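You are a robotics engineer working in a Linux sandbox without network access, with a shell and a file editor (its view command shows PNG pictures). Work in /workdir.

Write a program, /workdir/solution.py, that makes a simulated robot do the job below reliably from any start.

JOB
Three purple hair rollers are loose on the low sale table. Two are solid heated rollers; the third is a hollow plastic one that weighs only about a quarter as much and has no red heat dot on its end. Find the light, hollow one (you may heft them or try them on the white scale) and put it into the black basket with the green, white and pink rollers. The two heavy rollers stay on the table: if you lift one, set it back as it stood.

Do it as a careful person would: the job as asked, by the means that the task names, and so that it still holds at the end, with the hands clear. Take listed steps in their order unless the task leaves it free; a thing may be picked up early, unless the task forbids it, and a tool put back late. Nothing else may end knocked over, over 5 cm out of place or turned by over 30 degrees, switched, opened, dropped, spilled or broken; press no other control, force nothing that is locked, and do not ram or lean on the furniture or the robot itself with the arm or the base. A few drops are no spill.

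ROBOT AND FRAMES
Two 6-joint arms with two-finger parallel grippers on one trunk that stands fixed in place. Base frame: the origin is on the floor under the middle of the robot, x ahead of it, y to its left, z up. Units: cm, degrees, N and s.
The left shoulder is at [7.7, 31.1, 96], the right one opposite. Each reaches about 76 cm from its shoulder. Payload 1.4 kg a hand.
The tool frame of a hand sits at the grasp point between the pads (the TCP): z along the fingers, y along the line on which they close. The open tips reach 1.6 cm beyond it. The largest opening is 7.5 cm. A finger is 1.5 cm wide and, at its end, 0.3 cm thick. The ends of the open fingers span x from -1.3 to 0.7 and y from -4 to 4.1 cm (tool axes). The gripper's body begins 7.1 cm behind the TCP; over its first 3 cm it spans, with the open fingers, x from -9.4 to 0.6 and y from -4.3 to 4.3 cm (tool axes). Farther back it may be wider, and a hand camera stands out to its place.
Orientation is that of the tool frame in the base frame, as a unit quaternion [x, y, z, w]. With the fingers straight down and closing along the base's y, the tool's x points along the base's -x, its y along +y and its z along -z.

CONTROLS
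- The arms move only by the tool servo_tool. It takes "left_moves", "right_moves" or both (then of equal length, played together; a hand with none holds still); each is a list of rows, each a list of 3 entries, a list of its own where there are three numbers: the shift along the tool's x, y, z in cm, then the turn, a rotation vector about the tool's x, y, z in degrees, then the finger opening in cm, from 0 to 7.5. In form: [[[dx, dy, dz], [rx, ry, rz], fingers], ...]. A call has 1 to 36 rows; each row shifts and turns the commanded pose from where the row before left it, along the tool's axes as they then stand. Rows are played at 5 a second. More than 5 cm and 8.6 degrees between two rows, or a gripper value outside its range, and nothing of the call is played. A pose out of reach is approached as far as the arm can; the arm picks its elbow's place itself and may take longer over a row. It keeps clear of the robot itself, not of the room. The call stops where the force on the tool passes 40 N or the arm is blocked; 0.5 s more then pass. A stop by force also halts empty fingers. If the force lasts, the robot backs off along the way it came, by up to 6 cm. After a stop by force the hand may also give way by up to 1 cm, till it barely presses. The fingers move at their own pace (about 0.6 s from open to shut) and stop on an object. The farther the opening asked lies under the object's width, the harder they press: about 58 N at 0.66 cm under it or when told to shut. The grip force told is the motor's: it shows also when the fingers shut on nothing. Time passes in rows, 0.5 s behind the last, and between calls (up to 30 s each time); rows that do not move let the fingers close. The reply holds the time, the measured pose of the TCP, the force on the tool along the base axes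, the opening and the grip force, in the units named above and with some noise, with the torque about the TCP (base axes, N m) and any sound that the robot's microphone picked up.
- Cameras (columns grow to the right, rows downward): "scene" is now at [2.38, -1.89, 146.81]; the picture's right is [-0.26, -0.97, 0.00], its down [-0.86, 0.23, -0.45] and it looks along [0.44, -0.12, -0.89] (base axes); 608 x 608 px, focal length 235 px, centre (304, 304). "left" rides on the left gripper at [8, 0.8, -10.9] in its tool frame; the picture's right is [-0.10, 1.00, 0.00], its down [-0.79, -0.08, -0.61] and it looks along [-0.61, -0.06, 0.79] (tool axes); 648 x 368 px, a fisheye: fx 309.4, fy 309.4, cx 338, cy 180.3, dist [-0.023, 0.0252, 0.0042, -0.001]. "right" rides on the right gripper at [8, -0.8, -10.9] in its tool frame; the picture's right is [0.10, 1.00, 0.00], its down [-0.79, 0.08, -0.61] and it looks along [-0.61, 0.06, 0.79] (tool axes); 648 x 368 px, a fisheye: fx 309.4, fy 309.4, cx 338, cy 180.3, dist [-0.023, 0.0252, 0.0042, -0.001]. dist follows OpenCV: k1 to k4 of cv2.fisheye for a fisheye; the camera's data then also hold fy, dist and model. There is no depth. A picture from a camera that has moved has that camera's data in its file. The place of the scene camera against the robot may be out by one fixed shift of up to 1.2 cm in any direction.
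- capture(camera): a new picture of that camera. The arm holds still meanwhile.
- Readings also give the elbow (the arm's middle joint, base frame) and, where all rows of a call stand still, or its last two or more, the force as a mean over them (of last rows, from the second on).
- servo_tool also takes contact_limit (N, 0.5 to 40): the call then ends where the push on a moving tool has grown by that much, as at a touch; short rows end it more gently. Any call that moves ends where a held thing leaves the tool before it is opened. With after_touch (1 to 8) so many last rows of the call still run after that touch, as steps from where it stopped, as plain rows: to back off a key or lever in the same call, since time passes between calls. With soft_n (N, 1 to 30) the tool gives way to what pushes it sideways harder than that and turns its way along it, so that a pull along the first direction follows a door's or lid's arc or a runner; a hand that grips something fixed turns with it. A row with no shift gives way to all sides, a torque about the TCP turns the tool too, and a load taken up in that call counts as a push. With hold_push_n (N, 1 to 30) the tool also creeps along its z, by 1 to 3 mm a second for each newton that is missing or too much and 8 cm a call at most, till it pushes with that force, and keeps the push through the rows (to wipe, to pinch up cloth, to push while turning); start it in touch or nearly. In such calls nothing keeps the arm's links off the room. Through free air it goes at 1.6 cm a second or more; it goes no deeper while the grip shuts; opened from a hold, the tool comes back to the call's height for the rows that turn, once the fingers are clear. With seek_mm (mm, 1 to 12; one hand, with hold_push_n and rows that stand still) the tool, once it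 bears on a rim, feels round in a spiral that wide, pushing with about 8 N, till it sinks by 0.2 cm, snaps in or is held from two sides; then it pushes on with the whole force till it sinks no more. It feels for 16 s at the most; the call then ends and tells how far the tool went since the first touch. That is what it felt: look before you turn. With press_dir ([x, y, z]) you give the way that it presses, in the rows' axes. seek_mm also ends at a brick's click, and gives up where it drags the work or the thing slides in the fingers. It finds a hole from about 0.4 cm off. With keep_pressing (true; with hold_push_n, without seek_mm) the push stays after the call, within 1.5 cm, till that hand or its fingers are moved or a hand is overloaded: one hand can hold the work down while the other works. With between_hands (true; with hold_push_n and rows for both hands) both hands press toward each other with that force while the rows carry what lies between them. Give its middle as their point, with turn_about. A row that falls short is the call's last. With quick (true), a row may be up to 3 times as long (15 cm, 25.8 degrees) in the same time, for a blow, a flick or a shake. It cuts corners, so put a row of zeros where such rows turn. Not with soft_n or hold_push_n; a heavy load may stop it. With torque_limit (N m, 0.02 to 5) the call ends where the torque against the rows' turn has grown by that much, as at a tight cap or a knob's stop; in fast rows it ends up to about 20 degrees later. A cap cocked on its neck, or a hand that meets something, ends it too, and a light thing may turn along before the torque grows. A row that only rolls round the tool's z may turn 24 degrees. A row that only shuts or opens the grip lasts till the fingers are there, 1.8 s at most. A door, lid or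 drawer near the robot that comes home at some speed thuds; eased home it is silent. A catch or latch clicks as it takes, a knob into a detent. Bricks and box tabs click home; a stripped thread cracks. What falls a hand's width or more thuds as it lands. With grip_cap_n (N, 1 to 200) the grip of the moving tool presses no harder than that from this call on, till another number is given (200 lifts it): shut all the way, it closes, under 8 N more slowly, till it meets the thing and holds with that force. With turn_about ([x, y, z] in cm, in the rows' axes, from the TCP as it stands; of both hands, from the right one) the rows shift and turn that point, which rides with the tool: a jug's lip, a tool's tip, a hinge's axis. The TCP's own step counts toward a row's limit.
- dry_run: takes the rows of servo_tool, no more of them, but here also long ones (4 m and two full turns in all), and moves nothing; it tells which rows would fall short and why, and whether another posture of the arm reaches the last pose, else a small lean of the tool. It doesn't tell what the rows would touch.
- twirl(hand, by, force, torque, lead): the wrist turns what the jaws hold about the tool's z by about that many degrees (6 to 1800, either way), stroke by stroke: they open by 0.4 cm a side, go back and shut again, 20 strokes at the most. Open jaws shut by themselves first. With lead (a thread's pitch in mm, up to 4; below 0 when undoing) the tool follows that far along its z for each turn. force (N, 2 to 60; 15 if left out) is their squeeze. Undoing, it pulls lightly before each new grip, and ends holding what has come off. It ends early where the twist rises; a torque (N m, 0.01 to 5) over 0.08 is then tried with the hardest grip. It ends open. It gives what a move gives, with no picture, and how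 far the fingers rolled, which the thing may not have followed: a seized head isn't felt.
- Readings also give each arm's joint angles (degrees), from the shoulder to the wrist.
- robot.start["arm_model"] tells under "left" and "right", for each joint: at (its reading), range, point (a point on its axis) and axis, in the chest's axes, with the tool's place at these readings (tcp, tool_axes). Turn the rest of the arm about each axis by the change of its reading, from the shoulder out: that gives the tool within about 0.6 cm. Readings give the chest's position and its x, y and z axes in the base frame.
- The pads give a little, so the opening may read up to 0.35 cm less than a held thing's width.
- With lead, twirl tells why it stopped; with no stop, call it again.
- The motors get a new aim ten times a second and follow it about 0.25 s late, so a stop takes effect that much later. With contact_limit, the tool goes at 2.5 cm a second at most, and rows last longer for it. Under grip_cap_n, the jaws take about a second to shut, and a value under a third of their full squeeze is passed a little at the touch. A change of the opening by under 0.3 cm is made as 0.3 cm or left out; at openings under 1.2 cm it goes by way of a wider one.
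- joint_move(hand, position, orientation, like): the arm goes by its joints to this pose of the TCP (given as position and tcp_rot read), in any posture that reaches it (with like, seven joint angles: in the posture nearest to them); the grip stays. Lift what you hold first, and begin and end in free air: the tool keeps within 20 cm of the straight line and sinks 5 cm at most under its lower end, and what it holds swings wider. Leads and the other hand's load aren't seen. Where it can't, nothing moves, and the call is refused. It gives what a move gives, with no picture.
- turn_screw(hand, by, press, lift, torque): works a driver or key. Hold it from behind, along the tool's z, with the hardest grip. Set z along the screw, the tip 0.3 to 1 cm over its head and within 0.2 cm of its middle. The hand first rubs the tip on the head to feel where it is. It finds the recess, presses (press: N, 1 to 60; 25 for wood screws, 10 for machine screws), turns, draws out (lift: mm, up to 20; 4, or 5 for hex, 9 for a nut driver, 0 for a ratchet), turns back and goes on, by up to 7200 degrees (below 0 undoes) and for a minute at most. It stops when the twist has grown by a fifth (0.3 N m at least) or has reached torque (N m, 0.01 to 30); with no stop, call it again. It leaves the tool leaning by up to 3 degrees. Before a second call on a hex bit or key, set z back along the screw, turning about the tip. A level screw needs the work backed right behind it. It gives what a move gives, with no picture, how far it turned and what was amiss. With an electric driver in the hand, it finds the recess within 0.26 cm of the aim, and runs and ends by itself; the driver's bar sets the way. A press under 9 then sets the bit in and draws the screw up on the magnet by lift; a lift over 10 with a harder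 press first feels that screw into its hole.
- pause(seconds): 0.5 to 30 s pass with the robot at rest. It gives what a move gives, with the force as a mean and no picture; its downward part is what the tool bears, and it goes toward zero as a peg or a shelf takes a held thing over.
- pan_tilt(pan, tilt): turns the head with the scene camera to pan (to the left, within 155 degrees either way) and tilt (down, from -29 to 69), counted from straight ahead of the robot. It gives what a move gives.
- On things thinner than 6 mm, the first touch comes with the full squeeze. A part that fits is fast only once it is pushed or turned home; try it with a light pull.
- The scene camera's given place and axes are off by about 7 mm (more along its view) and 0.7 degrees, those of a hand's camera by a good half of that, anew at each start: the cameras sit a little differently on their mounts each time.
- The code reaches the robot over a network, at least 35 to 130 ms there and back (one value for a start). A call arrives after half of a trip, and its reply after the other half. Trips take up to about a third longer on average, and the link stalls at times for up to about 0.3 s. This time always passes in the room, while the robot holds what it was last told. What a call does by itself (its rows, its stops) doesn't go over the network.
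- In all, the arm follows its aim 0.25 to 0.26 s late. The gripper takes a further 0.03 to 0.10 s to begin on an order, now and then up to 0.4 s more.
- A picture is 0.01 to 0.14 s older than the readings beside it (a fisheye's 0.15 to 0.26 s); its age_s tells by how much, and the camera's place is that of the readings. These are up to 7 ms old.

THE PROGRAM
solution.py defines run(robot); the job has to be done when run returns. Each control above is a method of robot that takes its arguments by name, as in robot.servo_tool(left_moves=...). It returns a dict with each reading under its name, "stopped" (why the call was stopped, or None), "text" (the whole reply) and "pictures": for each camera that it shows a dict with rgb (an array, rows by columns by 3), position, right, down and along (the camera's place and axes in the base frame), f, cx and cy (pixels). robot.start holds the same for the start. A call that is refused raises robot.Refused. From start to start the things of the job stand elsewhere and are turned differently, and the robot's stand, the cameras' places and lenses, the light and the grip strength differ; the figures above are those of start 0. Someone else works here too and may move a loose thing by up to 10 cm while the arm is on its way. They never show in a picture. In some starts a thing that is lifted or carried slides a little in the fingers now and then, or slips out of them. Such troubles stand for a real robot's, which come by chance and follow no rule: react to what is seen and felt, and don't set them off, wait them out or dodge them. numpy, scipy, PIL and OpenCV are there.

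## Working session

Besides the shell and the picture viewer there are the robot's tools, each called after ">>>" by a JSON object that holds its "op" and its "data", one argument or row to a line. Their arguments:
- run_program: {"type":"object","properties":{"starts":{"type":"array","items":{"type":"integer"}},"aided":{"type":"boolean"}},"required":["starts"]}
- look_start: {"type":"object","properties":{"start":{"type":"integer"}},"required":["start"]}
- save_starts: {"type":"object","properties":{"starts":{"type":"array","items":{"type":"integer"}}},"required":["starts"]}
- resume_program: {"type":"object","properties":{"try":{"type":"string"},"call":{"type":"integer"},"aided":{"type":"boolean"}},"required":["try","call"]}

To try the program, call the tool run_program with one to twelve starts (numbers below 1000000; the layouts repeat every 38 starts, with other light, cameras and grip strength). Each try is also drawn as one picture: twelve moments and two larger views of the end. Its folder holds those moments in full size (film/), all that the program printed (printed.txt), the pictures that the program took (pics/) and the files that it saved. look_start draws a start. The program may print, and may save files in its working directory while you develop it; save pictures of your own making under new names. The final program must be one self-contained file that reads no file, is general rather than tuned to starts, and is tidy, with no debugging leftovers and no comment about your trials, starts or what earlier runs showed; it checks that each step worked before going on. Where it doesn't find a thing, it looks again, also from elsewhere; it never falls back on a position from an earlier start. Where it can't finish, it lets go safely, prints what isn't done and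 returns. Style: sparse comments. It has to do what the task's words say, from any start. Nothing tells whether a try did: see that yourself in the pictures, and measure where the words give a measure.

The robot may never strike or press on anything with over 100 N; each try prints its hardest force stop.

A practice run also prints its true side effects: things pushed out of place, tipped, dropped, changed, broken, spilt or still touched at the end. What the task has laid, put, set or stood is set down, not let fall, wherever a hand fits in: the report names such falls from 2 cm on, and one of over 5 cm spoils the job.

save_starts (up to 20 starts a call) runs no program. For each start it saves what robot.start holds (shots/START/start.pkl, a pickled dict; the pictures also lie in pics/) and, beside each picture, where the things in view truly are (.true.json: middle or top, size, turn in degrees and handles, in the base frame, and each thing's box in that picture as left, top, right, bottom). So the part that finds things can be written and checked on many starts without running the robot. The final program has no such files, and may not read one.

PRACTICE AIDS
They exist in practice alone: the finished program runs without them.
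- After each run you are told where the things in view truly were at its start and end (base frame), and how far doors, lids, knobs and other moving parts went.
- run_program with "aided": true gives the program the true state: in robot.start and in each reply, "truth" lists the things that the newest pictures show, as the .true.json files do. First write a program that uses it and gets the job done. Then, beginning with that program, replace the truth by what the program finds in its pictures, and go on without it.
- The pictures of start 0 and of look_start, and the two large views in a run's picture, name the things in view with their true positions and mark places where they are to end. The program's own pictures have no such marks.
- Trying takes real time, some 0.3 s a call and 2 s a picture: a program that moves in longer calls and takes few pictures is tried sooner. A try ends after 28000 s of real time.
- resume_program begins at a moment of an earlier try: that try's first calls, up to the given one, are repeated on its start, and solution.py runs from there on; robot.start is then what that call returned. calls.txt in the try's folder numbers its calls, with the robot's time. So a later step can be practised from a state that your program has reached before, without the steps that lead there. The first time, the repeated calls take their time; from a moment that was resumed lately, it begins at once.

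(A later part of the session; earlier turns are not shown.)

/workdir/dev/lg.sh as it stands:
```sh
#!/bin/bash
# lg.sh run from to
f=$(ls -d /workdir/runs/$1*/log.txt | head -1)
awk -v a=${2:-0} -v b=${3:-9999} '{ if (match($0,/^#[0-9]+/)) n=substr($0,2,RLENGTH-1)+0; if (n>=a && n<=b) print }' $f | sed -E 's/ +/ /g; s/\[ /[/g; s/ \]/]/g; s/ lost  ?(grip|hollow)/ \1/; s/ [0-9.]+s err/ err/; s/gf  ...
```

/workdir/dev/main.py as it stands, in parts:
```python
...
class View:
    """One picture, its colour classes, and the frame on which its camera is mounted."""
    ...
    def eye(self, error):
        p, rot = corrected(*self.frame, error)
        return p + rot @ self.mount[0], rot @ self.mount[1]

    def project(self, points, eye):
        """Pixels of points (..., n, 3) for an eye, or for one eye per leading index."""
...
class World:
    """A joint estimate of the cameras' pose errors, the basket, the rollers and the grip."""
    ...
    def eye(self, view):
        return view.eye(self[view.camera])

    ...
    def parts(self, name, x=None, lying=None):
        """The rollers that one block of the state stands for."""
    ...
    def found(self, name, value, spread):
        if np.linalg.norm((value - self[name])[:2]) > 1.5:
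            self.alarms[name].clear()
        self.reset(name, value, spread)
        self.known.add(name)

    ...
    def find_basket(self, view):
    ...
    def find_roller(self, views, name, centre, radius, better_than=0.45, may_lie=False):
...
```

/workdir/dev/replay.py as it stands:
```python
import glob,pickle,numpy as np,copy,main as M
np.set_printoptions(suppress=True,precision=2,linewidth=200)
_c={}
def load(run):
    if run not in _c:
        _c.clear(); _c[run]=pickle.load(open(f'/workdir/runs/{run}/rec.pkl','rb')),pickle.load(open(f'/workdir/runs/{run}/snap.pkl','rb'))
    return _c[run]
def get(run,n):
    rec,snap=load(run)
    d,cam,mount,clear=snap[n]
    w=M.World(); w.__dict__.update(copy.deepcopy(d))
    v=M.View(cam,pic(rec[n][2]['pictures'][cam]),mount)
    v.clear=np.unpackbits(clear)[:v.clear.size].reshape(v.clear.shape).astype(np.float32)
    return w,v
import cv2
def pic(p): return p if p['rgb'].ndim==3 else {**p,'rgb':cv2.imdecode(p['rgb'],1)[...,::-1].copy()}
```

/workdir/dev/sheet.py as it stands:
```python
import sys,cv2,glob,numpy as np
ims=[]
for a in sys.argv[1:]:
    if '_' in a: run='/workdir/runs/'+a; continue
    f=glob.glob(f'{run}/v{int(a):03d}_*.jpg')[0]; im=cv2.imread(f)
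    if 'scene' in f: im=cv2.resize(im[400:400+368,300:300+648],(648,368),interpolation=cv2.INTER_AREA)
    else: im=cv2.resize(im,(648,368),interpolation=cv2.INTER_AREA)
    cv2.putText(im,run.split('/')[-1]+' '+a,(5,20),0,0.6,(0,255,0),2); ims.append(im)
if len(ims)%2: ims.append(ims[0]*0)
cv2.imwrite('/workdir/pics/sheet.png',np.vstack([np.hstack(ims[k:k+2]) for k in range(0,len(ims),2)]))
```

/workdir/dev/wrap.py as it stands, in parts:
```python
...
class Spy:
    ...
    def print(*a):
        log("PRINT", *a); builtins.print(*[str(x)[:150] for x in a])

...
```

>>> {"op": "run_program", "data": {
  "starts": [75,72,73,74,61,44,53,56,55,46]
}}

```text
start 75: the program ran to its end; ended at 73 s after 51 calls; force stops 0; side effects: none; picture: runs/015_start75/film.png
truly, at the start (base frame, cm): hair roller middle [54.9, -54.0, 73.2], turned -18.0 degrees; roller basket middle [38.7, -67.4, 75.0], turned -136.0 degrees; heated roller middle [38.9, -40.2, 73.0], turned -18.0 degrees; heated roller middle [70.0, -66.4, 73.0], turned -113.0 degrees; hair roller middle [30.5, -70.3, 73.5], turned -136.0 degrees; hair roller middle [38.2, -63.0, 73.5], turned -136.0 degrees; hair roller middle [42.0, -59.3, 73.5], turned -136.0 degrees; hair roller middle [35.4, -75.4, 73.5], turned -136.0 degrees; hair roller middle [43.0, -68.0, 73.5], turned -136.0 degrees; hair roller middle [46.8, -64.3, 73.5], turned -136.0 degrees; hair clip box middle [63.8, 22.4, 86.7], turned -51.0 degrees; perm rod box middle [56.1, 31.8, 85.0], turned -48.0 degrees
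truly, at the end (base frame, cm): hair roller middle [36.5, -69.4, 73.5], turned 7.0 degrees; roller basket middle [38.7, -67.4, 75.0], turned -136.0 degrees; heated roller middle [38.9, -40.2, 73.0], turned -18.0 degrees; heated roller middle [70.0, -66.4, 73.0], turned -113.0 degrees; perm rod box middle [56.1, 31.8, 85.0], turned -48.0 degrees; hair roller middle [30.5, -70.3, 73.5], turned -136.0 degrees; hair clip box middle [63.8, 22.4, 86.7], turned -51.0 degrees; hair clip box middle [64.2, 21.4, 121.5], turned -49.0 degrees; hair roller middle [38.2, -63.0, 73.5], turned -136.0 degrees; hair roller middle [35.4, -75.4, 73.5], turned -136.0 degrees; hair net box middle [70.6, 14.0, 88.5], turned -53.0 degrees; hair roller middle [42.0, -59.3, 73.5], turned -136.0 degrees; hair net box middle [71.4, 13.1, 118.0], turned -50.0 degrees; hair roller middle [43.0, -68.0, 73.5], turned -136.0 degrees; hair roller middle [46.8, -64.3, 73.5], turned -136.0 degrees
truly, parts that move: dye scale tare button slides from 0 (shut) to 2 (open) mm: -0 at the start, -0 to -0 on the way, -0 at the end
Done: the hollow roller is in the basket.
calls 51 pictures 31 t 72.6

start 72: the program ran to its end; ended at 119 s after 78 calls; force stops 0; side effects: none; picture: runs/015_start72/film.png
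truly, at the start (base frame, cm): hair roller middle [62.4, 16.5, 73.2], turned 50.0 degrees; roller basket middle [55.2, -10.6, 75.0], turned 35.0 degrees; heated roller middle [51.2, 15.5, 73.0], turned 50.0 degrees; heated roller middle [69.9, 15.1, 73.0], turned -111.0 degrees; hair net box middle [22.8, 66.2, 88.5], turned 2.0 degrees; hair clip box middle [12.0, 65.3, 86.7], turned 5.0 degrees; hair roller middle [46.6, -12.3, 73.5], turned 35.0 degrees; hair roller middle [51.0, -9.3, 73.5], turned 35.0 degrees; hair roller middle [50.6, -18.0, 73.5], turned 35.0 degrees; perm rod box middle [-0.1, 64.4, 85.0], turned 7.0 degrees; hair roller middle [55.0, -15.0, 73.5], turned 35.0 degrees; hair roller middle [59.7, -3.3, 73.5], turned 35.0 degrees; hair roller middle [63.7, -9.0, 73.5], turned 35.0 degrees; hair bead box middle [-13.4, 63.3, 88.5], turned 2.0 degrees
truly, at the end (base frame, cm): hair roller middle [57.4, -9.0, 73.5], turned -1.0 degrees; roller basket middle [55.2, -10.6, 75.0], turned 35.0 degrees; heated roller middle [51.2, 15.5, 73.0], turned 50.0 degrees; heated roller middle [69.9, 15.1, 73.0], turned -111.0 degrees; hair roller middle [50.6, -18.0, 73.5], turned 35.0 degrees; hair net box middle [24.0, 66.3, 118.0], turned 5.0 degrees; hair net box middle [22.8, 66.2, 88.5], turned 2.0 degrees; hair roller middle [46.6, -12.3, 73.5], turned 35.0 degrees; hair roller middle [55.0, -15.0, 73.5], turned 35.0 degrees; hair roller middle [51.0, -9.3, 73.5], turned 35.0 degrees; hair clip box middle [13.1, 65.1, 121.5], turned 6.0 degrees; hair clip box middle [12.0, 65.3, 86.7], turned 5.0 degrees; hair roller middle [63.7, -9.0, 73.5], turned 35.0 degrees
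truly, parts that move: dye scale tare button slides from 0 (shut) to 2 (open) mm: -0 at the start, -0 to -0 on the way, -0 at the end
Done: the hollow roller is in the basket.
calls 78 pictures 47 t 118.9

start 73: the program ran to its end; ended at 111 s after 78 calls; force stops 0; side effects: none; picture: runs/015_start73/film.png
truly, at the start (base frame, cm): hair roller middle [71.5, 5.7, 73.2], turned -60.0 degrees; roller basket middle [61.3, -10.1, 75.0], turned 177.0 degrees; heated roller middle [65.9, 14.5, 73.0], turned 119.0 degrees; heated roller middle [80.7, 0.3, 73.0], turned 62.0 degrees; hair roller middle [53.2, -13.1, 73.5], turned 177.0 degrees; hair roller middle [53.6, -6.1, 73.5], turned 177.0 degrees; hair roller middle [63.8, -13.7, 73.5], turned 177.0 degrees; hair roller middle [64.2, -6.7, 73.5], turned 177.0 degrees
truly, at the end (base frame, cm): hair roller middle [58.6, -9.9, 73.5], turned -109.0 degrees; roller basket middle [61.3, -10.1, 75.0], turned 177.0 degrees; heated roller middle [65.9, 14.5, 73.0], turned 119.0 degrees; heated roller middle [80.7, 0.3, 73.0], turned 62.0 degrees; hair roller middle [53.2, -13.1, 73.5], turned 177.0 degrees
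Done: the hollow roller is in the basket.
calls 78 pictures 47 t 110.8

start 74: the program ran to its end; ended at 19 s after 25 calls; force stops 0; side effects: none; picture: runs/015_start74/film.png
truly, at the start (base frame, cm): hair roller middle [70.4, 6.1, 73.2], turned 157.0 degrees; roller basket middle [64.7, -14.4, 75.0], turned -98.0 degrees; heated roller middle [55.7, 7.1, 73.0], turned 8.0 degrees; heated roller middle [84.9, 11.3, 73.0], turned 166.0 degrees; hair roller middle [60.1, -21.7, 73.5], turned -98.0 degrees; hair roller middle [61.6, -11.2, 73.5], turned -98.0 degrees; hair roller middle [62.3, -5.9, 73.5], turned -98.0 degrees
truly, at the end (base frame, cm): hair roller middle [70.4, 6.1, 73.2], turned 157.0 degrees; roller basket middle [64.7, -14.4, 75.0], turned -98.0 degrees; heated roller middle [55.7, 7.1, 73.0], turned 8.0 degrees; heated roller middle [84.9, 11.3, 73.0], turned 166.0 degrees; hair net box middle [36.5, 63.9, 118.0], turned 0.0 degrees; hair net box middle [35.3, 63.9, 88.5], turned -4.0 degrees; hair roller middle [60.1, -21.7, 73.5], turned -98.0 degrees; hair clip box middle [25.5, 63.7, 121.5], turned 1.0 degrees; hair clip box middle [24.4, 64.1, 86.7], turned -1.0 degrees
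Not done: could not find the basket and the hollow roller
calls 25 pictures 18 t 18.6

start 61: the program ran to its end; ended at 120 s after 83 calls; force stops 0; side effects: none; picture: runs/015_start61/film.png
truly, at the start (base frame, cm): hair roller middle [75.1, 6.3, 73.2], turned 41.0 degrees; roller basket middle [70.3, -18.2, 75.0], turned -6.0 degrees; heated roller middle [63.1, -3.2, 73.0], turned 42.0 degrees; heated roller middle [89.4, 4.8, 73.0], turned 104.0 degrees; hair clip box middle [28.0, 62.8, 86.7], turned -5.0 degrees; hair net box middle [38.9, 61.7, 88.5], turned -8.0 degrees; perm rod box middle [16.0, 63.9, 85.0], turned -3.0 degrees; hair net box middle [40.0, 61.6, 118.0], turned -5.0 degrees; hair bead box middle [2.7, 65.1, 88.5], turned -8.0 degrees; hair roller middle [62.0, -20.9, 73.5], turned -6.0 degrees; hair roller middle [62.7, -13.9, 73.5], turned -6.0 degrees; hair roller middle [67.3, -21.4, 73.5], turned -6.0 degrees; hair roller middle [68.0, -14.4, 73.5], turned -6.0 degrees
truly, at the end (base frame, cm): hair roller middle [73.2, -18.4, 73.5], turned 20.0 degrees; roller basket middle [70.3, -18.2, 75.0], turned -6.0 degrees; heated roller middle [63.1, -3.2, 73.0], turned 42.0 degrees; heated roller middle [89.4, 4.8, 73.0], turned 104.0 degrees; hair net box middle [38.9, 61.7, 88.5], turned -8.0 degrees; hair net box middle [40.0, 61.6, 118.0], turned -5.0 degrees; hair clip box middle [28.0, 62.8, 86.7], turned -5.0 degrees; hair clip box middle [29.1, 62.3, 121.5], turned -4.0 degrees; hair roller middle [62.0, -20.9, 73.5], turned -6.0 degrees; perm rod box middle [17.0, 63.9, 119.7], turned -4.0 degrees; hair roller middle [67.3, -21.4, 73.5], turned -6.0 degrees; hair roller middle [62.7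, -13.9, 73.5], turned -6.0 degrees; perm rod box middle [16.0, 63.9, 85.0], turned -3.0 degrees
Done: the hollow roller is in the basket.
calls 83 pictures 50 t 119.5

start 44: the program ran to its end; ended at 181 s after 169 calls; force stops 0; side effects: roller tipped; picture: runs/015_start44/film.png
truly, at the start (base frame, cm): hair roller middle [74.1, 11.9, 73.2], turned -56.0 degrees; roller basket middle [65.8, -12.6, 75.0], turned 54.0 degrees; heated roller middle [62.7, 10.0, 73.0], turned -50.0 degrees; heated roller middle [88.6, 6.9, 73.0], turned -179.0 degrees; hair clip box middle [27.5, 66.7, 86.7], turned -2.0 degrees; hair net box middle [38.4, 66.3, 88.5], turned -5.0 degrees; hair net box middle [39.5, 66.3, 118.0], turned -2.0 degrees; perm rod box middle [15.4, 67.1, 85.0], turned 0.0 degrees; hair bead box middle [2.1, 67.6, 88.5], turned -4.0 degrees; hair roller middle [58.2, -16.9, 73.5], turned 54.0 degrees; hair roller middle [61.4, -12.7, 73.5], turned 54.0 degrees; hair roller middle [63.9, -21.1, 73.5], turned 54.0 degrees; hair roller middle [67.0, -16.8, 73.5], turned 54.0 degrees
truly, at the end (base frame, cm): hair roller middle [64.9, -10.3, 73.5], turned -54.0 degrees; roller basket middle [65.7, -12.6, 75.0], turned 54.0 degrees; heated roller middle [62.7, 10.0, 73.0], turned -50.0 degrees; heated roller middle [88.6, 6.9, 73.0], turned -179.0 degrees; hair net box middle [38.4, 66.3, 88.5], turned -5.0 degrees; hair roller middle [55.3, -15.6, 74.1], turned 16.0 degrees; hair net box middle [39.5, 66.3, 118.0], turned -2.0 degrees; hair roller middle [58.7, -18.4, 73.5], turned 77.0 degrees; hair clip box middle [27.5, 66.7, 86.7], turned -2.0 degrees; hair clip box middle [28.6, 66.3, 121.5], turned 0.0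 degrees; hair roller middle [63.8, -21.1, 73.5], turned 54.0 degrees
truly, parts that move: dye scale tare button slides from 0 (shut) to 2 (open) mm: -0 at the start, -0 to -0 on the way, -0 at the end
Trying again: not where it was: basket
Trying again: the hand does not get to its aim
Done: the hollow roller is in the basket.
calls 169 pictures 116 t 180.7

start 53: the program ran to its end; ended at 73 s after 53 calls; force stops 0; side effects: none; picture: runs/015_start53/film.png
truly, at the start (base frame, cm): hair roller middle [58.9, -4.6, 73.2], turned -81.0 degrees; roller basket middle [59.7, -22.2, 75.0], turned -1.0 degrees; heated roller middle [52.7, 8.0, 73.0], turned 165.0 degrees; heated roller middle [74.1, -1.4, 73.0], turned -48.0 degrees; hair roller middle [51.7, -25.5, 73.5], turned -1.0 degrees; hair roller middle [51.8, -18.6, 73.5], turned -1.0 degrees; hair roller middle [57.0, -25.6, 73.5], turned -1.0 degrees; hair roller middle [57.1, -18.6, 73.5], turned -1.0 degrees; hair roller middle [67.6, -25.8, 73.5], turned -1.0 degrees; hair roller middle [67.7, -18.8, 73.5], turned -1.0 degrees
truly, at the end (base frame, cm): hair roller middle [62.9, -22.2, 73.5], turned -141.0 degrees; roller basket middle [59.7, -22.2, 75.0], turned -1.0 degrees; heated roller middle [52.7, 8.0, 73.0], turned 165.0 degrees; heated roller middle [74.1, -1.4, 73.0], turned -48.0 degrees; hair roller middle [51.7, -25.5, 73.5], turned -1.0 degrees; hair roller middle [57.0, -25.6, 73.5], turned -1.0 degrees; hair net box middle [40.5, 62.6, 88.5], turned -8.0 degrees; hair net box middle [41.6, 62.5, 118.0], turned -5.0 degrees
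truly, parts that move: dye scale tare button slides from 0 (shut) to 2 (open) mm: -0 at the start, -0 to -0 on the way, -0 at the end
Done: the hollow roller is in the basket.
calls 53 pictures 34 t 72.2

start 56: the program ran to its end; ended at 117 s after 85 calls; force stops 0; side effects: none; picture: runs/015_start56/film.png
truly, at the start (base frame, cm): hair roller middle [69.8, 20.8, 73.2], turned 138.0 degrees; roller basket middle [64.6, -3.5, 75.0], turned -57.0 degrees; heated roller middle [59.1, 16.9, 73.0], turned 17.0 degrees; heated roller middle [76.9, 17.8, 73.0], turned 20.0 degrees; hair roller middle [57.3, 1.4, 73.5], turned -57.0 degrees; hair roller middle [60.2, -3.1, 73.5], turned -57.0 degrees; hair roller middle [63.2, 5.1, 73.5], turned -57.0 degrees
truly, at the end (base frame, cm): hair roller middle [64.8, -5.3, 73.5], turned 132.0 degrees; roller basket middle [64.6, -3.5, 75.0], turned -57.0 degrees; heated roller middle [59.1, 16.9, 73.0], turned 17.0 degrees; heated roller middle [76.9, 17.8, 73.0], turned 20.0 degrees; hair roller middle [57.3, 1.4, 73.5], turned -57.0 degrees; hair roller middle [63.2, 5.1, 73.5], turned -57.0 degrees
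Done: the hollow roller is in the basket.
calls 85 pictures 53 t 116.2

start 55: the program ran to its end; ended at 128 s after 86 calls; force stops 0; side effects: none; picture: runs/015_start55/film.png
truly, at the start (base frame, cm): hair roller middle [68.9, -3.0, 73.2], turned -41.0 degrees; roller basket middle [65.0, -18.0, 75.0], turned -6.0 degrees; heated roller middle [54.4, 3.7, 73.0], turned -117.0 degrees; heated roller middle [79.6, -2.9, 73.0], turned 118.0 degrees; hair clip box middle [28.7, 62.6, 86.7], turned -5.0 degrees; hair net box middle [39.5, 61.5, 88.5], turned -8.0 degrees; perm rod box middle [16.7, 63.8, 85.0], turned -3.0 degrees; hair net box middle [40.6, 61.4, 118.0], turned -5.0 degrees; hair bead box middle [3.4, 65.1, 88.5], turned -8.0 degrees; hair roller middle [56.7, -20.6, 73.5], turned -6.0 degrees; hair roller middle [57.4, -13.6, 73.5], turned -6.0 degrees; hair roller middle [61.9, -21.2, 73.5], turned -6.0 degrees; hair roller middle [62.7, -14.2, 73.5], turned -6.0 degrees
truly, at the end (base frame, cm): hair roller middle [67.9, -17.8, 73.5], turned -18.0 degrees; roller basket middle [65.0, -18.0, 75.0], turned -6.0 degrees; heated roller middle [54.4, 3.7, 73.0], turned -117.0 degrees; heated roller middle [79.6, -2.9, 73.0], turned 118.0 degrees; hair net box middle [39.5, 61.5, 88.5], turned -8.0 degrees; hair net box middle [40.6, 61.4, 118.0], turned -5.0 degrees; hair clip box middle [28.7, 62.6, 86.7], turned -5.0 degrees; hair roller middle [56.7, -20.6, 73.5], turned -6.0 degrees
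Done: the hollow roller is in the basket.
calls 86 pictures 53 t 126.9

start 46: the program ran to its end; ended at 131 s after 85 calls; force stops 0; side effects: none; picture: runs/015_start46/film.png
truly, at the start (base frame, cm): hair roller middle [67.7, 2.1, 73.2], turned 116.0 degrees; roller basket middle [68.3, -17.9, 75.0], turned 74.0 degrees; heated roller middle [56.5, 3.8, 73.0], turned 84.0 degrees; heated roller middle [79.4, 1.8, 73.0], turned -48.0 degrees; hair clip box middle [30.8, 62.8, 86.7], turned -5.0 degrees; hair net box middle [41.6, 61.7, 88.5], turned -8.0 degrees; perm rod box middle [18.8, 63.9, 85.0], turned -3.0 degrees; hair bead box middle [5.5, 65.1, 88.5], turned -8.0 degrees; hair roller middle [62.7, -24.6, 73.5], turned 74.0 degrees; hair roller middle [64.2, -19.5, 73.5], turned 74.0 degrees
truly, at the end (base frame, cm): hair roller middle [69.0, -14.8, 73.5], turned -180.0 degrees; roller basket middle [68.3, -17.9, 75.0], turned 74.0 degrees; heated roller middle [56.5, 3.8, 73.0], turned 84.0 degrees; heated roller middle [79.4, 1.8, 73.0], turned -48.0 degrees; hair net box middle [42.8, 61.6, 118.0], turned -5.0 degrees; hair net box middle [41.6, 61.7, 88.5], turned -8.0 degrees; hair clip box middle [31.8, 62.3, 121.5], turned -4.0 degrees
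truly, parts that move: dye scale tare button slides from 0 (shut) to 2 (open) mm: -0 at the start, -0 to -0 on the way, -0 at the end
Trying again: not where it was: hollow
Done: the hollow roller is in the basket.
calls 85 pictures 51 t 130.8
```

```bash
cd /workdir; W=170 dev/lg.sh 015_start74 0 60; ls runs/015_start74/pics | head -8; python - <<'E'
import cv2,glob,numpy as np
fs=sorted(glob.glob('/workdir/runs/015_start74/pics/*.png'))
print(len(fs))
sc=[f for f in fs if 'scene' in f]
ims=[cv2.resize(cv2.imread(f)[130:370,150:470],None,fx=2,fy=2,interpolation=cv2.INTER_CUBIC) for f in sc[:4]]
cv2.imwrite('/workdir/pics/a.png',np.vstack([np.hstack(ims[:2]),np.hstack(ims[2:])]))
E
```

```text
> survey
#1 t=4.2 left 18 rows -> [36.75, 25.76, 103.24] op 7.49 F [2.4, -0.9, 1.7]  miss [0.05 0.03 0.24] 0.8 gap 21.55 |
#2 t=8.0 right 16 rows -> [35.39, -39.73, 102.65] op 7.49 F [-2.5, 2.8, -3.0]  miss [-0.04 0. -0.35] 0.7 gap 20.98 |
#6 pan_tilt {'pan': -10.8, 'tilt': 52}
#10 pan_tilt {'pan': -30.8, 'tilt': 52}
#14 pan_tilt {'pan': 9.2, 'tilt': 52}
#18 pan_tilt {'pan': -50.8, 'tilt': 52}
#22 pan_tilt {'pan': 29.2, 'tilt': 52}
> back_off
PRINT Not done: could not find the basket and the hollow roller
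PRINT calls 25 pictures 18 t 18.6
000_left.json
000_left.png
000_right.json
000_right.png
000_scene.json
000_scene.png
004_scene.json
004_scene.png
21
```

View /workdir/pics/a.png

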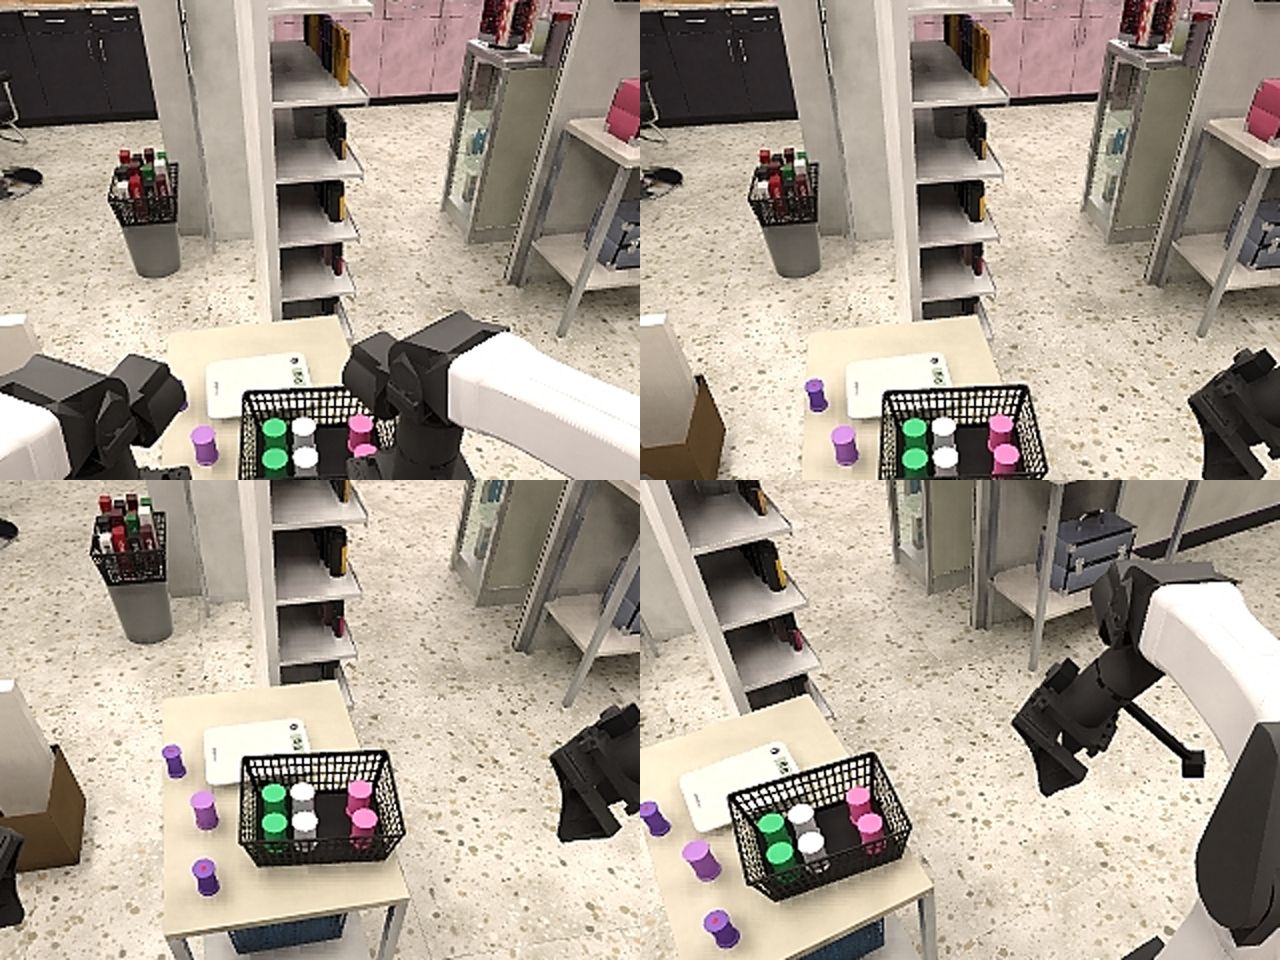

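```bash
cd /workdir/dev; cat > t25.py <<'E'
import replay as R, main as M, numpy as np, cv2
rec,_=R.load('015_start74')
for n in (3,7):
    v=M.View('scene',R.pic(rec[n][2]['pictures']['scene']),(np.zeros(3),np.eye(3)))
    w=M.World()
    s=w.search
    def se(*a,**k):
        r=s(*a,**k); print(a[1],r); return r
    w.search=se
    print(w.find_basket(v))
    w.found('basket',np.array([64.7,-14.4,-98]),[1,1,1])
    for name in M.ROLLERS: w.find_roller([v],name,w['basket'],48,0.35)
    hsv=cv2.cvtColor(v.rgb,cv2.COLOR_RGB2HSV)
    print('gain',np.median(v.rgb/(v.picture['rgb']/255+1e-6),(0,1)))
    for t in w.parts('basket')+[w.parts(k)[0] for k in M.ROLLERS]:
        uv=v.project((t.centre+3*M.UP)[None],w.eye(v))[0]; print(t.colour,hsv[int(round(uv[1])),int(round(uv[0]))])
E
python t25.py; W=200 ./lg.sh 015_start44 38 100
```

```text
basket (array([ 64.03, -15.02, 262.57]), np.float32(0.47715893))
False
hollow (array([69.47,  4.84,  0.  ]), np.float32(1.0))
heated1 (array([54.77,  5.64,  0.  ]), np.float32(0.9356777))
heated2 (array([83.45, 10.17,  0.  ]), np.float32(0.9937595))
gain [0.93 0.99 1.08]
green [149.5    0.62   0.88]
green [150.28   0.6    0.89]
white [215.58   0.14   1.08]
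white [216.61   0.13   1.08]
pink [307.56   0.36   0.93]
pink [307.9    0.35   0.93]
purple [272.42   0.4    1.01]
purple [313.07   0.52   0.7 ]
purple [277.22   0.49   0.76]
basket (array([ 63.85, -14.97, 262.85]), np.float32(0.49263242))
False
hollow (array([69.11,  5.33,  0.  ]), np.float32(1.0))
heated1 (array([54.47,  5.9 ,  0.  ]), np.float32(0.9300065))
heated2 (array([83.22, 10.36,  0.  ]), np.float32(0.9819239))
gain [0.93 0.99 1.08]
green [150.73   0.6    0.9 ]
green [151.15   0.58   0.91]
white [215.65   0.14   1.08]
white [215.48   0.14   1.08]
pink [304.49   0.33   0.93]
pink [305.02   0.35   0.93]
purple [272.24   0.4    1.01]
purple [304.62   0.5    0.67]
purple [285.07   0.48   0.73]

#38 t=55.1 left 12 rows -> [55.55, 8.62, 82.17] op 5.84 F [3.6, -2.3, -2.2]  miss [0.11 -0.08 0.1] 0.1 gap 3.03 |
> survey
< route 0.0s [37. 29.92 103.]
#39 t=60.1 left 22 rows -> [36.64, 29.93, 102.22] op 5.84 F [-3.1, -1.7, -2.6]  miss [-0.11 0.06 -0.38] 0.3 gap 20.96 | fit basket 141/144 |
#40 see scene err [0.71 0.03 -0.82 0.21 -0.2 -0.12] hollow [55.19 8.93 73.2]
#41 idle left err [-0.05 -0.06 -0.23 -1.87 0.75 2.9] ok hollow [55.24 8.82 73.2]
#42 idle right err [0.69 0.14 0.57 -3.48 2.41 1.48] ok hollow [55.17 8.83 73.2] fit search up [55. 8.49 0.] 2.66 | fit search lying [56.45 7.79 140.51] 1.12 | fit basket 141/144 |
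#40 see scene err [0.77 0.04 -0.77 0.23 -0.18 -0.03] hollow [55.25 8.83 73.2]
#41 idle left err [0.02 -0.11 -0.27 -1.89 0.7 2.9] ok hollow [55.22 8.8 73.2]
#42 idle right err [0.72 0.15 0.58 -3.47 2.39 1.49] ok hollow [55.17 8.81 73.2]
< identify True -0.096 0.132 0.526 fit basket 141/144 |
#40 see scene err [0.81 0.06 -0.77 0.25 -0.2 -0.01] hollow [55.25 8.82 73.2]
#41 idle left err [0.05 -0.12 -0.3 -1.9 0.69 2.9] ok hollow [55.2 8.79 73.2]
#42 idle right err [0.73 0.16 0.6 -3.46 2.37 1.51] ok hollow [55.16 8.81 73.2]
< plan 4.6s right cost 1.41 grip [0.92 0. 1.18 38. 0.] heading 38 op 7.5
> pick
#43 t=67.1 right 3 rows -> [36.63, -34.63, 102.74] op 7.5 F [1.1, 0.5, 1.2] 
< route 0.0s [51.4 5.83 82.5]
#44 t=73.3 right 28 rows -> [51.62, 5.68, 83.76] op 7.5 F [-4.5, -5.6, 1.2]  miss [0.03 -0.18 0.32] 0.4 gap 3.00 |
#45 see scene err [0.82 0.07 -0.8 0.25 -0.2 0.] hollow [55.16 8.8 73.2] fit hollow 31/38 |
#46 see right err [1.6 -0.63 0.59 0.2 4.01 -0.47] hollow [55.17 8.82 73.2]
#47 t=76.7 right 12 rows -> [53.89, 8.57, 79.84] op 7.5 F [-5.3, -4.7, 0.2]  miss [0.17 0.13 0.13] 0.2 gap 3.52 | fit hollow 30/38 |
#48 see right err [1.6 -0.39 0.71 0.34 4.11 -0.29] hollow [55.21 8.79 73.2]
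#49 t=79.1 right 8 rows -> [55.0, 9.1, 77.66] op 7.5 F [-4.4, -2.9, 1.8]  miss [0.06 0.04 0.15] 0.4 gap 3.10 | fit hollow 29/40 |
#50 see right err [1.6 -0.35 0.73 0.22 4.3 -0.24] hollow [55.19 8.77 73.2]
#51 t=81.0 right 6 rows -> [55.5, 9.61, 76.29] op 7.5 F [-6.8, -4.7, 1.0]  miss [-0.02 0.14 -0.03] 0.0 gap 2.98 | fit hollow 30/40 |
#52 see right err [1.6 -0.41 0.76 0.11 4.44 -0.22] hollow [55.16 8.78 73.2]
#53 t=84.6 right 3 rows -> [55.54, 9.64, 76.36] op 4.22 F [-0.2, 0.3, 0.7] 
#54 t=86.8 right 8 rows -> [55.41, 9.44, 78.75] op 4.13 F [1.7, 2.3, -0.9]  miss [-0.11 -0.18 -0.42] 0.6 gap 3.01 |
> put right fit grip 21/25 |
< measure_grip 0.0s [1.08 -0.08 1. 38.01 -0.03]
#55 see right err [1.72 -0.39 0.76 0.13 4.54 -0.09] lost 
< place 0.2s [2.65 1.17 35.67 0. -1.71] cost 1.16
< route 0.0s [55.08 8.69 78.] [55.08 8.69 83.] [55.08 8.69 88.] [66.24 -9.43 88.] [66.24 -9.43 83.81]
#56 t=94.0 right 30 rows -> [66.56, -8.65, 85.82] op 4.12 F [-0.6, 0.0, 1.2]  miss [0.02 0.09 0.25] 0.4 gap 3.29 | fit grip 16/27 |
< measure_grip 0.0s [1.47 -0.07 1.3 37.91 -0.18]
#57 see right err [1.92 -0.15 0.84 -1.21 4.17 1.34] lost  fit basket 30/33 |
#58 see right err [1.93 -0.19 0.85 -1.33 4.09 1.33] lost  fit basket 86/89 | fit grip 12/14 |
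#59 see scene err [0.89 0.02 -0.84 0.22 -0.23 -0.04] lost held [1.92 -0.15 0.86 -1.31 4.11 1.28] fit grip 19/19 |
#60 idle left err [0.07 -0.18 -0.38 -1.94 0.71 2.9] ok held [1.91 -0.17 0.89 -1.38 4.08 1.25]
#61 t=96.6 right 6 rows -> [66.88, -8.73, 84.58] op 4.12 F [-8.1, -2.8, -0.1]  miss [-0. -0.02 -0.17] 0.3 gap 3.21 | fit basket 38/46 |
#62 see right err [2.06 -0.18 0.88 -1.48 4.08 1.21] lost  fit basket 87/87 | fit grip 15/15 |
#63 see scene err [0.88 -0.02 -0.86 0.2 -0.23 -0.05] lost held [2.11 -0.18 0.85 -1.5 4.05 1.19] fit grip 15/15 |
#64 idle left err [0.09 -0.18 -0.44 -1.97 0.73 2.9] ok held [2.11 -0.19 0.85 -1.5 4.05 1.2]
#65 t=99.6 right 9 rows -> [67.01, -8.6, 81.06] op 4.12 F [-8.8, -3.2, 0.6]  miss [-0.1 -0.08 0.04] 0.2 gap 1.75 | fit basket 45/56 |
#66 see right err [2.22 -0.14 0.75 -1.2 4.32 1.16] lost  fit basket 63/66 | fit grip 12/13 |
#67 see scene err [0.88 -0.03 -0.86 0.19 -0.23 -0.06] lost held [2.3 -0.11 0.69 -1.2 4.34 1.15] fit grip 1/1 |
#68 idle left err [0.08 -0.19 -0.51 -1.97 0.77 2.92] ok held [2.3 -0.11 0.69 -1.2 4.34 1.14]
#69 t=102.2 right 7 rows -> [67.52, -8.34, 78.89] op 4.12 F [-2.0, -1.5, 1.2]  miss [0.16 0.05 0.17] 0.3 gap 0.69 | fit basket 42/57 |
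#70 see right err [2.64 -0.07 0.63 -1.36 4.51 1.17] lost  fit basket 46/50 | fit grip 4/4 |
#71 see scene err [0.89 -0.08 -0.89 0.16 -0.24 -0.07] lost held [2.74 -0.06 0.56 -1.35 4.51 1.12] fit grip 0/0 |
#72 idle left err [0.09 -0.17 -0.55 -1.95 0.78 2.9] ok held [2.74 -0.05 0.55 -1.35 4.51 1.11]
#73 t=104.5 right 6 rows -> [67.26, -8.41, 77.47] op 4.12 F [-1.3, -1.0, 0.6]  miss [-0.58 -0.26 -0.21] 0.6 gap 0.48 | fit basket 40/58 |
#74 see right err [2.52 0.08 0.2 -1.07 4.61 0.93] lost  fit basket 36/37 | fit grip 0/2 |
#75 see scene err [0.91 -0.07 -0.95 0.14 -0.24 -0.04] lost held [2.55 0.14 0.18 -1.06 4.62 0.92] fit grip 0/0 |
#76 idle left err [0.1 -0.17 -0.6 -1.91 0.81 2.94] ok held [2.55 0.14 0.18 -1.06 4.63 0.91]
#77 t=107.1 right 7 rows -> [67.42, -8.55, 79.71] op 4.12 F [-0.6, 1.2, -2.1]  miss [-0.48 -0.18 0.2] 0.8 gap 1.26 | fit basket 47/54 |
#78 see right err [2.37 0.35 0.26 -1.09 4.57 0.92] lost  fit basket 49/55 | fit grip 8/9 |
#79 see scene err [0.92 -0.11 -0.96 0.12 -0.25 -0.04] lost held [2.32 0.47 0.3 -1.1 4.58 0.96] fit grip 0/0 |
#80 idle left err [0.09 -0.15 -0.63 -1.9 0.82 2.94] ok held [2.32 0.47 0.29 -1.1 4.58 0.96]
#81 t=109.7 right 6 rows -> [67.95, -8.84, 78.29] op 4.12 F [1.8, 1.7, -0.2]  miss [0.1 0.04 0.11] 1.1 gap 0.66 | fit basket 44/58 |
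#82 see right err [2.79 0.41 0.47 -1.36 4.6 1.03] lost  fit basket 43/47 | fit grip 3/3 |
#83 see scene err [0.93 -0.12 -1.01 0.09 -0.25 -0.04] lost held [2.85 0.4 0.42 -1.38 4.6 0.96] fit grip 0/0 |
#84 idle left err [0.11 -0.16 -0.67 -1.88 0.85 2.95] ok held [2.85 0.4 0.42 -1.38 4.6 0.96]
#85 t=111.9 right 5 rows -> [67.49, -8.64, 77.64] op 4.12 F [2.8, -0.6, 2.1]  miss [-0.63 -0.16 -0.05] 0.8 gap 0.47 | fit basket 28/49 |
#86 see right err [2.87 0.22 0.37 -1.4 4.62 0.91] lost  fit basket 37/38 | fit grip 0/1 |
#87 see scene err [0.94 -0.14 -1.04 0.08 -0.26 -0.03] lost held [2.91 0.13 0.35 -1.43 4.63 0.85] fit grip 0/0 |
#88 idle left err [0.11 -0.14 -0.7 -1.87 0.86 2.96] ok held [2.91 0.13 0.35 -1.43 4.63 0.85]
#89 t=114.5 right 7 rows -> [67.25, -8.3, 80.25] op 4.12 F [-0.5, -0.2, -0.5]  miss [-0.74 -0.13 0.39] 0.7 gap 1.42 | fit basket 46/57 |
#90 see right err [3. 0.1 0.42 -1.38 4.81 1.] lost  fit basket 51/54 | fit grip 8/8 |
#91 see scene err [0.95 -0.16 -1.06 0.06 -0.26 -0.03] lost held [3.04 0.07 0.39 -1.39 4.84 1.] fit grip 0/0 |
#92 idle left err [0.1 -0.12 -0.73 -1.85 0.89 2.97] ok held [3.04 0.07 0.39 -1.38 4.84 1.01]
#93 t=116.9 right 6 rows -> [66.89, -8.7, 76.42] op 4.12 F [-1.8, -0.9, -2.0]  miss [-1.2 -0.63 -2.19] 2.0 gap -0.18 | fit basket 5/29 |
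#94 see right err [3.04 0.07 0.39 -1.38 4.84 1.01] lost ['basket']
PRINT Trying again: not where it was: basket
> back_off
#95 t=117.9 right 19 rows -> [67.51, -8.51, 77.6] op 4.12 F [-0.8, -0.7, 0.5] right hand out of reach, approached as far as the arm can: row 1 (row 1: the arm is stretched; short by 1.8 cm and 1.0 deg
> survey fit grip 3/7 |
#96 see scene err [0.96 -0.18 -1.09 0.04 -0.27 -0.02] lost held [3.05 0.07 0.39 -1.39 4.84 1.]
#99 pan_tilt {'pan': -3.6, 'tilt': 52} fit grip 6/7 |
#100 see scene err [0.95 -0.36 -1.37 0.08 -0.29 -0.02] lost held [3.05 0.06 0.39 -1.39 4.84 1.]
```

```bash
cd /workdir/dev; W=200 ./lg.sh 015_start44 95 170 | grep -v "idle\|see scene" | head -60; python sheet.py 015_start44 46 52 55 57 70 74 86 594
```

```text
#95 t=117.9 right 19 rows -> [67.51, -8.51, 77.6] op 4.12 F [-0.8, -0.7, 0.5] right hand out of reach, approached as far as the arm can: row 1 (row 1: the arm is stretched; short by 1.8 cm and 1.0 deg
> survey fit grip 3/7 |
#99 pan_tilt {'pan': -3.6, 'tilt': 52} fit grip 6/7 |
#103 pan_tilt {'pan': -23.6, 'tilt': 52}
#104 t=127.5 right 28 rows -> [38.37, -32.69, 104.86] op 4.12 F [0.8, 0.9, -1.6]  miss [0.04 0.43 -0.22] 1.5 gap 21.12 | fit grip 2/10 |
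> put right fit grip 25/27 |
< measure_grip 0.0s [1.62 -0.09 2.02 34.54 0.07]
#108 see right err [1.13 -0.15 0.73 -3.67 2.41 1.66] lost 
< place 0.2s [2.6 1.5 36.34 0.01 0.35] cost 0.90
< route 0.0s [65.74 -9.61 84.9]
#109 t=136.0 right 33 rows -> [65.66, -9.1, 85.99] op 4.12 F [-13.0, -4.6, -0.9]  miss [-0.23 0.1 -0.2] 0.3 gap 3.10 | fit grip 14/27 |
< measure_grip 0.0s [1.63 -0.06 2.01 34.16 0.07]
#110 see right err [2.12 -0.56 0.96 -2.59 3.32 0.48] lost  fit basket 33/40 |
#111 see right err [2.13 -0.57 0.93 -2.53 3.39 0.49] lost  fit basket 51/90 | fit grip 16/16 |
#114 t=138.4 right 5 rows -> [66.36, -8.4, 85.57] op 4.12 F [-9.2, -3.0, -1.0]  miss [0.06 0.11 0.07] 0.4 gap 3.65 | fit basket 30/40 |
#115 see right err [2.39 -0.63 0.99 -2.56 3.43 0.4] lost  fit basket 45/85 | fit grip 17/17 |
#118 t=141.7 right 10 rows -> [66.7, -8.28, 82.2] op 4.12 F [0.1, -0.1, 0.2]  miss [0.05 -0.08 0.37] 0.2 gap 2.55 | fit basket 35/57 |
#119 see right err [2.71 -0.63 0.93 -2.46 3.23 0.52] lost  fit basket 24/54 | fit grip 15/15 |
#122 t=144.5 right 8 rows -> [66.11, -8.33, 78.36] op 4.12 F [2.5, -0.3, -0.5]  miss [-0.91 -0.43 -1.27] 0.7 gap 0.51 | fit basket 40/66 |
#123 see right err [2.83 -0.55 0.62 -2.07 3.85 0.61] lost  fit basket 13/22 | fit grip 1/1 |
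#126 t=146.9 right 6 rows -> [66.21, -8.05, 78.79] op 4.12 F [-1.9, -0.7, 0.5]  miss [-1.01 -0.26 0.48] 0.4 gap 0.99 | fit basket 40/68 |
#127 see right err [2.82 -0.46 0.5 -2. 4.13 0.56] lost  fit basket 11/18 | fit grip 3/3 |
#130 t=149.3 right 6 rows -> [66.55, -8.16, 78.83] op 4.12 F [-1.7, -1.1, 2.0]  miss [-0.75 -0.33 0.6] 1.0 gap 1.06 | fit basket 37/62 |
#131 see right err [2.72 -0.3 0.4 -1.97 4.26 0.47] lost  fit basket 11/24 | fit grip 4/4 |
#134 t=151.5 right 5 rows -> [66.37, -8.24, 78.17] op 4.12 F [-0.2, -0.1, 0.9]  miss [-1.02 -0.14 0.09] 0.3 gap 0.88 | fit basket 42/64 |
#135 see right err [2.8 -0.17 0.41 -2.01 4.48 0.49] lost  fit basket 11/19 | fit grip 1/1 |
PRINT Trying again: the hand does not get to its aim
> back_off
#138 t=156.2 right 17 rows -> [66.07, -8.4, 87.95] op 4.12 F [10.0, 4.2, 0.4]  miss [-0.19 -0.05 -0.54] 1.3 gap 4.15 |
> survey fit basket 49/83 | fit grip 17/18 |
> put right fit grip 17/27 |
< measure_grip 0.0s [1.7 -0.06 1.97 31.93 -0.41]
#142 see right err [2.87 -0.35 0.61 -1.93 4.41 0.87] lost 
< place 0.2s [2.54 1.65 36.93 0.79 4.43] cost 1.55
< route 0.0s [65.77 -9.65 85.84]
#143 t=159.1 right 5 rows -> [66.81, -8.41, 87.99] op 4.12 F [8.6, 2.8, -0.3]  miss [0.03 -0.05 -0.31] 0.2 gap 3.94 | fit grip 20/27 |
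< measure_grip 0.0s [1.71 -0.06 1.95 31.85 -0.36]
#144 see right err [2.52 -0.33 0.63 -2.04 4.23 1.15] lost  fit basket 24/27 |
#145 see right err [2.49 -0.32 0.68 -2.11 4.25 1.16] lost  fit basket 53/95 | fit grip 11/17 |
#148 t=161.7 right 6 rows -> [66.49, -8.84, 86.57] op 4.12 F [8.7, 2.5, -0.6]  miss [0.03 -0.15 -0.01] 0.1 gap 3.57 | fit basket 27/30 |
#149 see right err [2.27 -0.3 0.77 -2.18 4.15 1.09] lost  fit basket 51/88 | fit grip 14/16 |
#152 t=164.9 right 10 rows -> [66.65, -8.49, 83.37] op 4.12 F [-3.1, -2.2, 0.8]  miss [0.25 0.26 0.72] 1.0 gap 3.33 | fit basket 33/53 |
#153 see right err [2.16 -0.43 0.75 -2.24 4.1 0.89] lost  fit basket 38/80 | fit grip 16/16 |
#156 t=168.0 right 9 rows -> [66.05, -8.56, 79.77] op 4.12 F [-7.4, -3.1, 0.7]  miss [-0.37 -0.07 -0.42] 0.9 gap 1.32 | fit basket 29/55 |
#157 see right err [2.13 -0.46 0.7 -2.22 4.24 0.79] lost  fit basket 20/50 | fit grip 6/6 |
#160 t=170.2 right 5 rows -> [66.44, -8.34, 78.88] op 4.12 F [-9.4, -2.6, -0.4]  miss [0.05 0.05 -0.05] 0.5 gap 0.96 | fit basket 32/58 |
#161 see right err [2.23 -0.44 0.72 -2.16 4.25 0.76] lost  fit basket 13/46 | fit grip 4/4 |
> let_go right
#164 t=172.3 right 3 rows -> [66.56, -8.34, 78.95] op 5.82 F [2.3, 0.7, 0.1] 
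#165 t=174.9 right 10 rows -> [66.39, -8.55, 83.72] op 5.82 F [5.6, 2.2, -0.6]  miss [-0.11 -0.17 -0.43] 0.7 gap 3.81 |
> survey
< route 0.0s [36.65 -34.63 103.]
#166 t=180.7 right 26 rows -> [37.11, -33.26, 104.96] op 5.82 F [1.3, 0.9, -2.7]  miss [-0.23 0.1 0.07] 0.6 gap 21.41 | fit basket 107/144 |
< identify True -0.089 0.192 0.541 fit basket 106/144 |
PRINT Done: the hollow roller is in the basket.
PRINT calls 169 pictures 116 t 180.7
```

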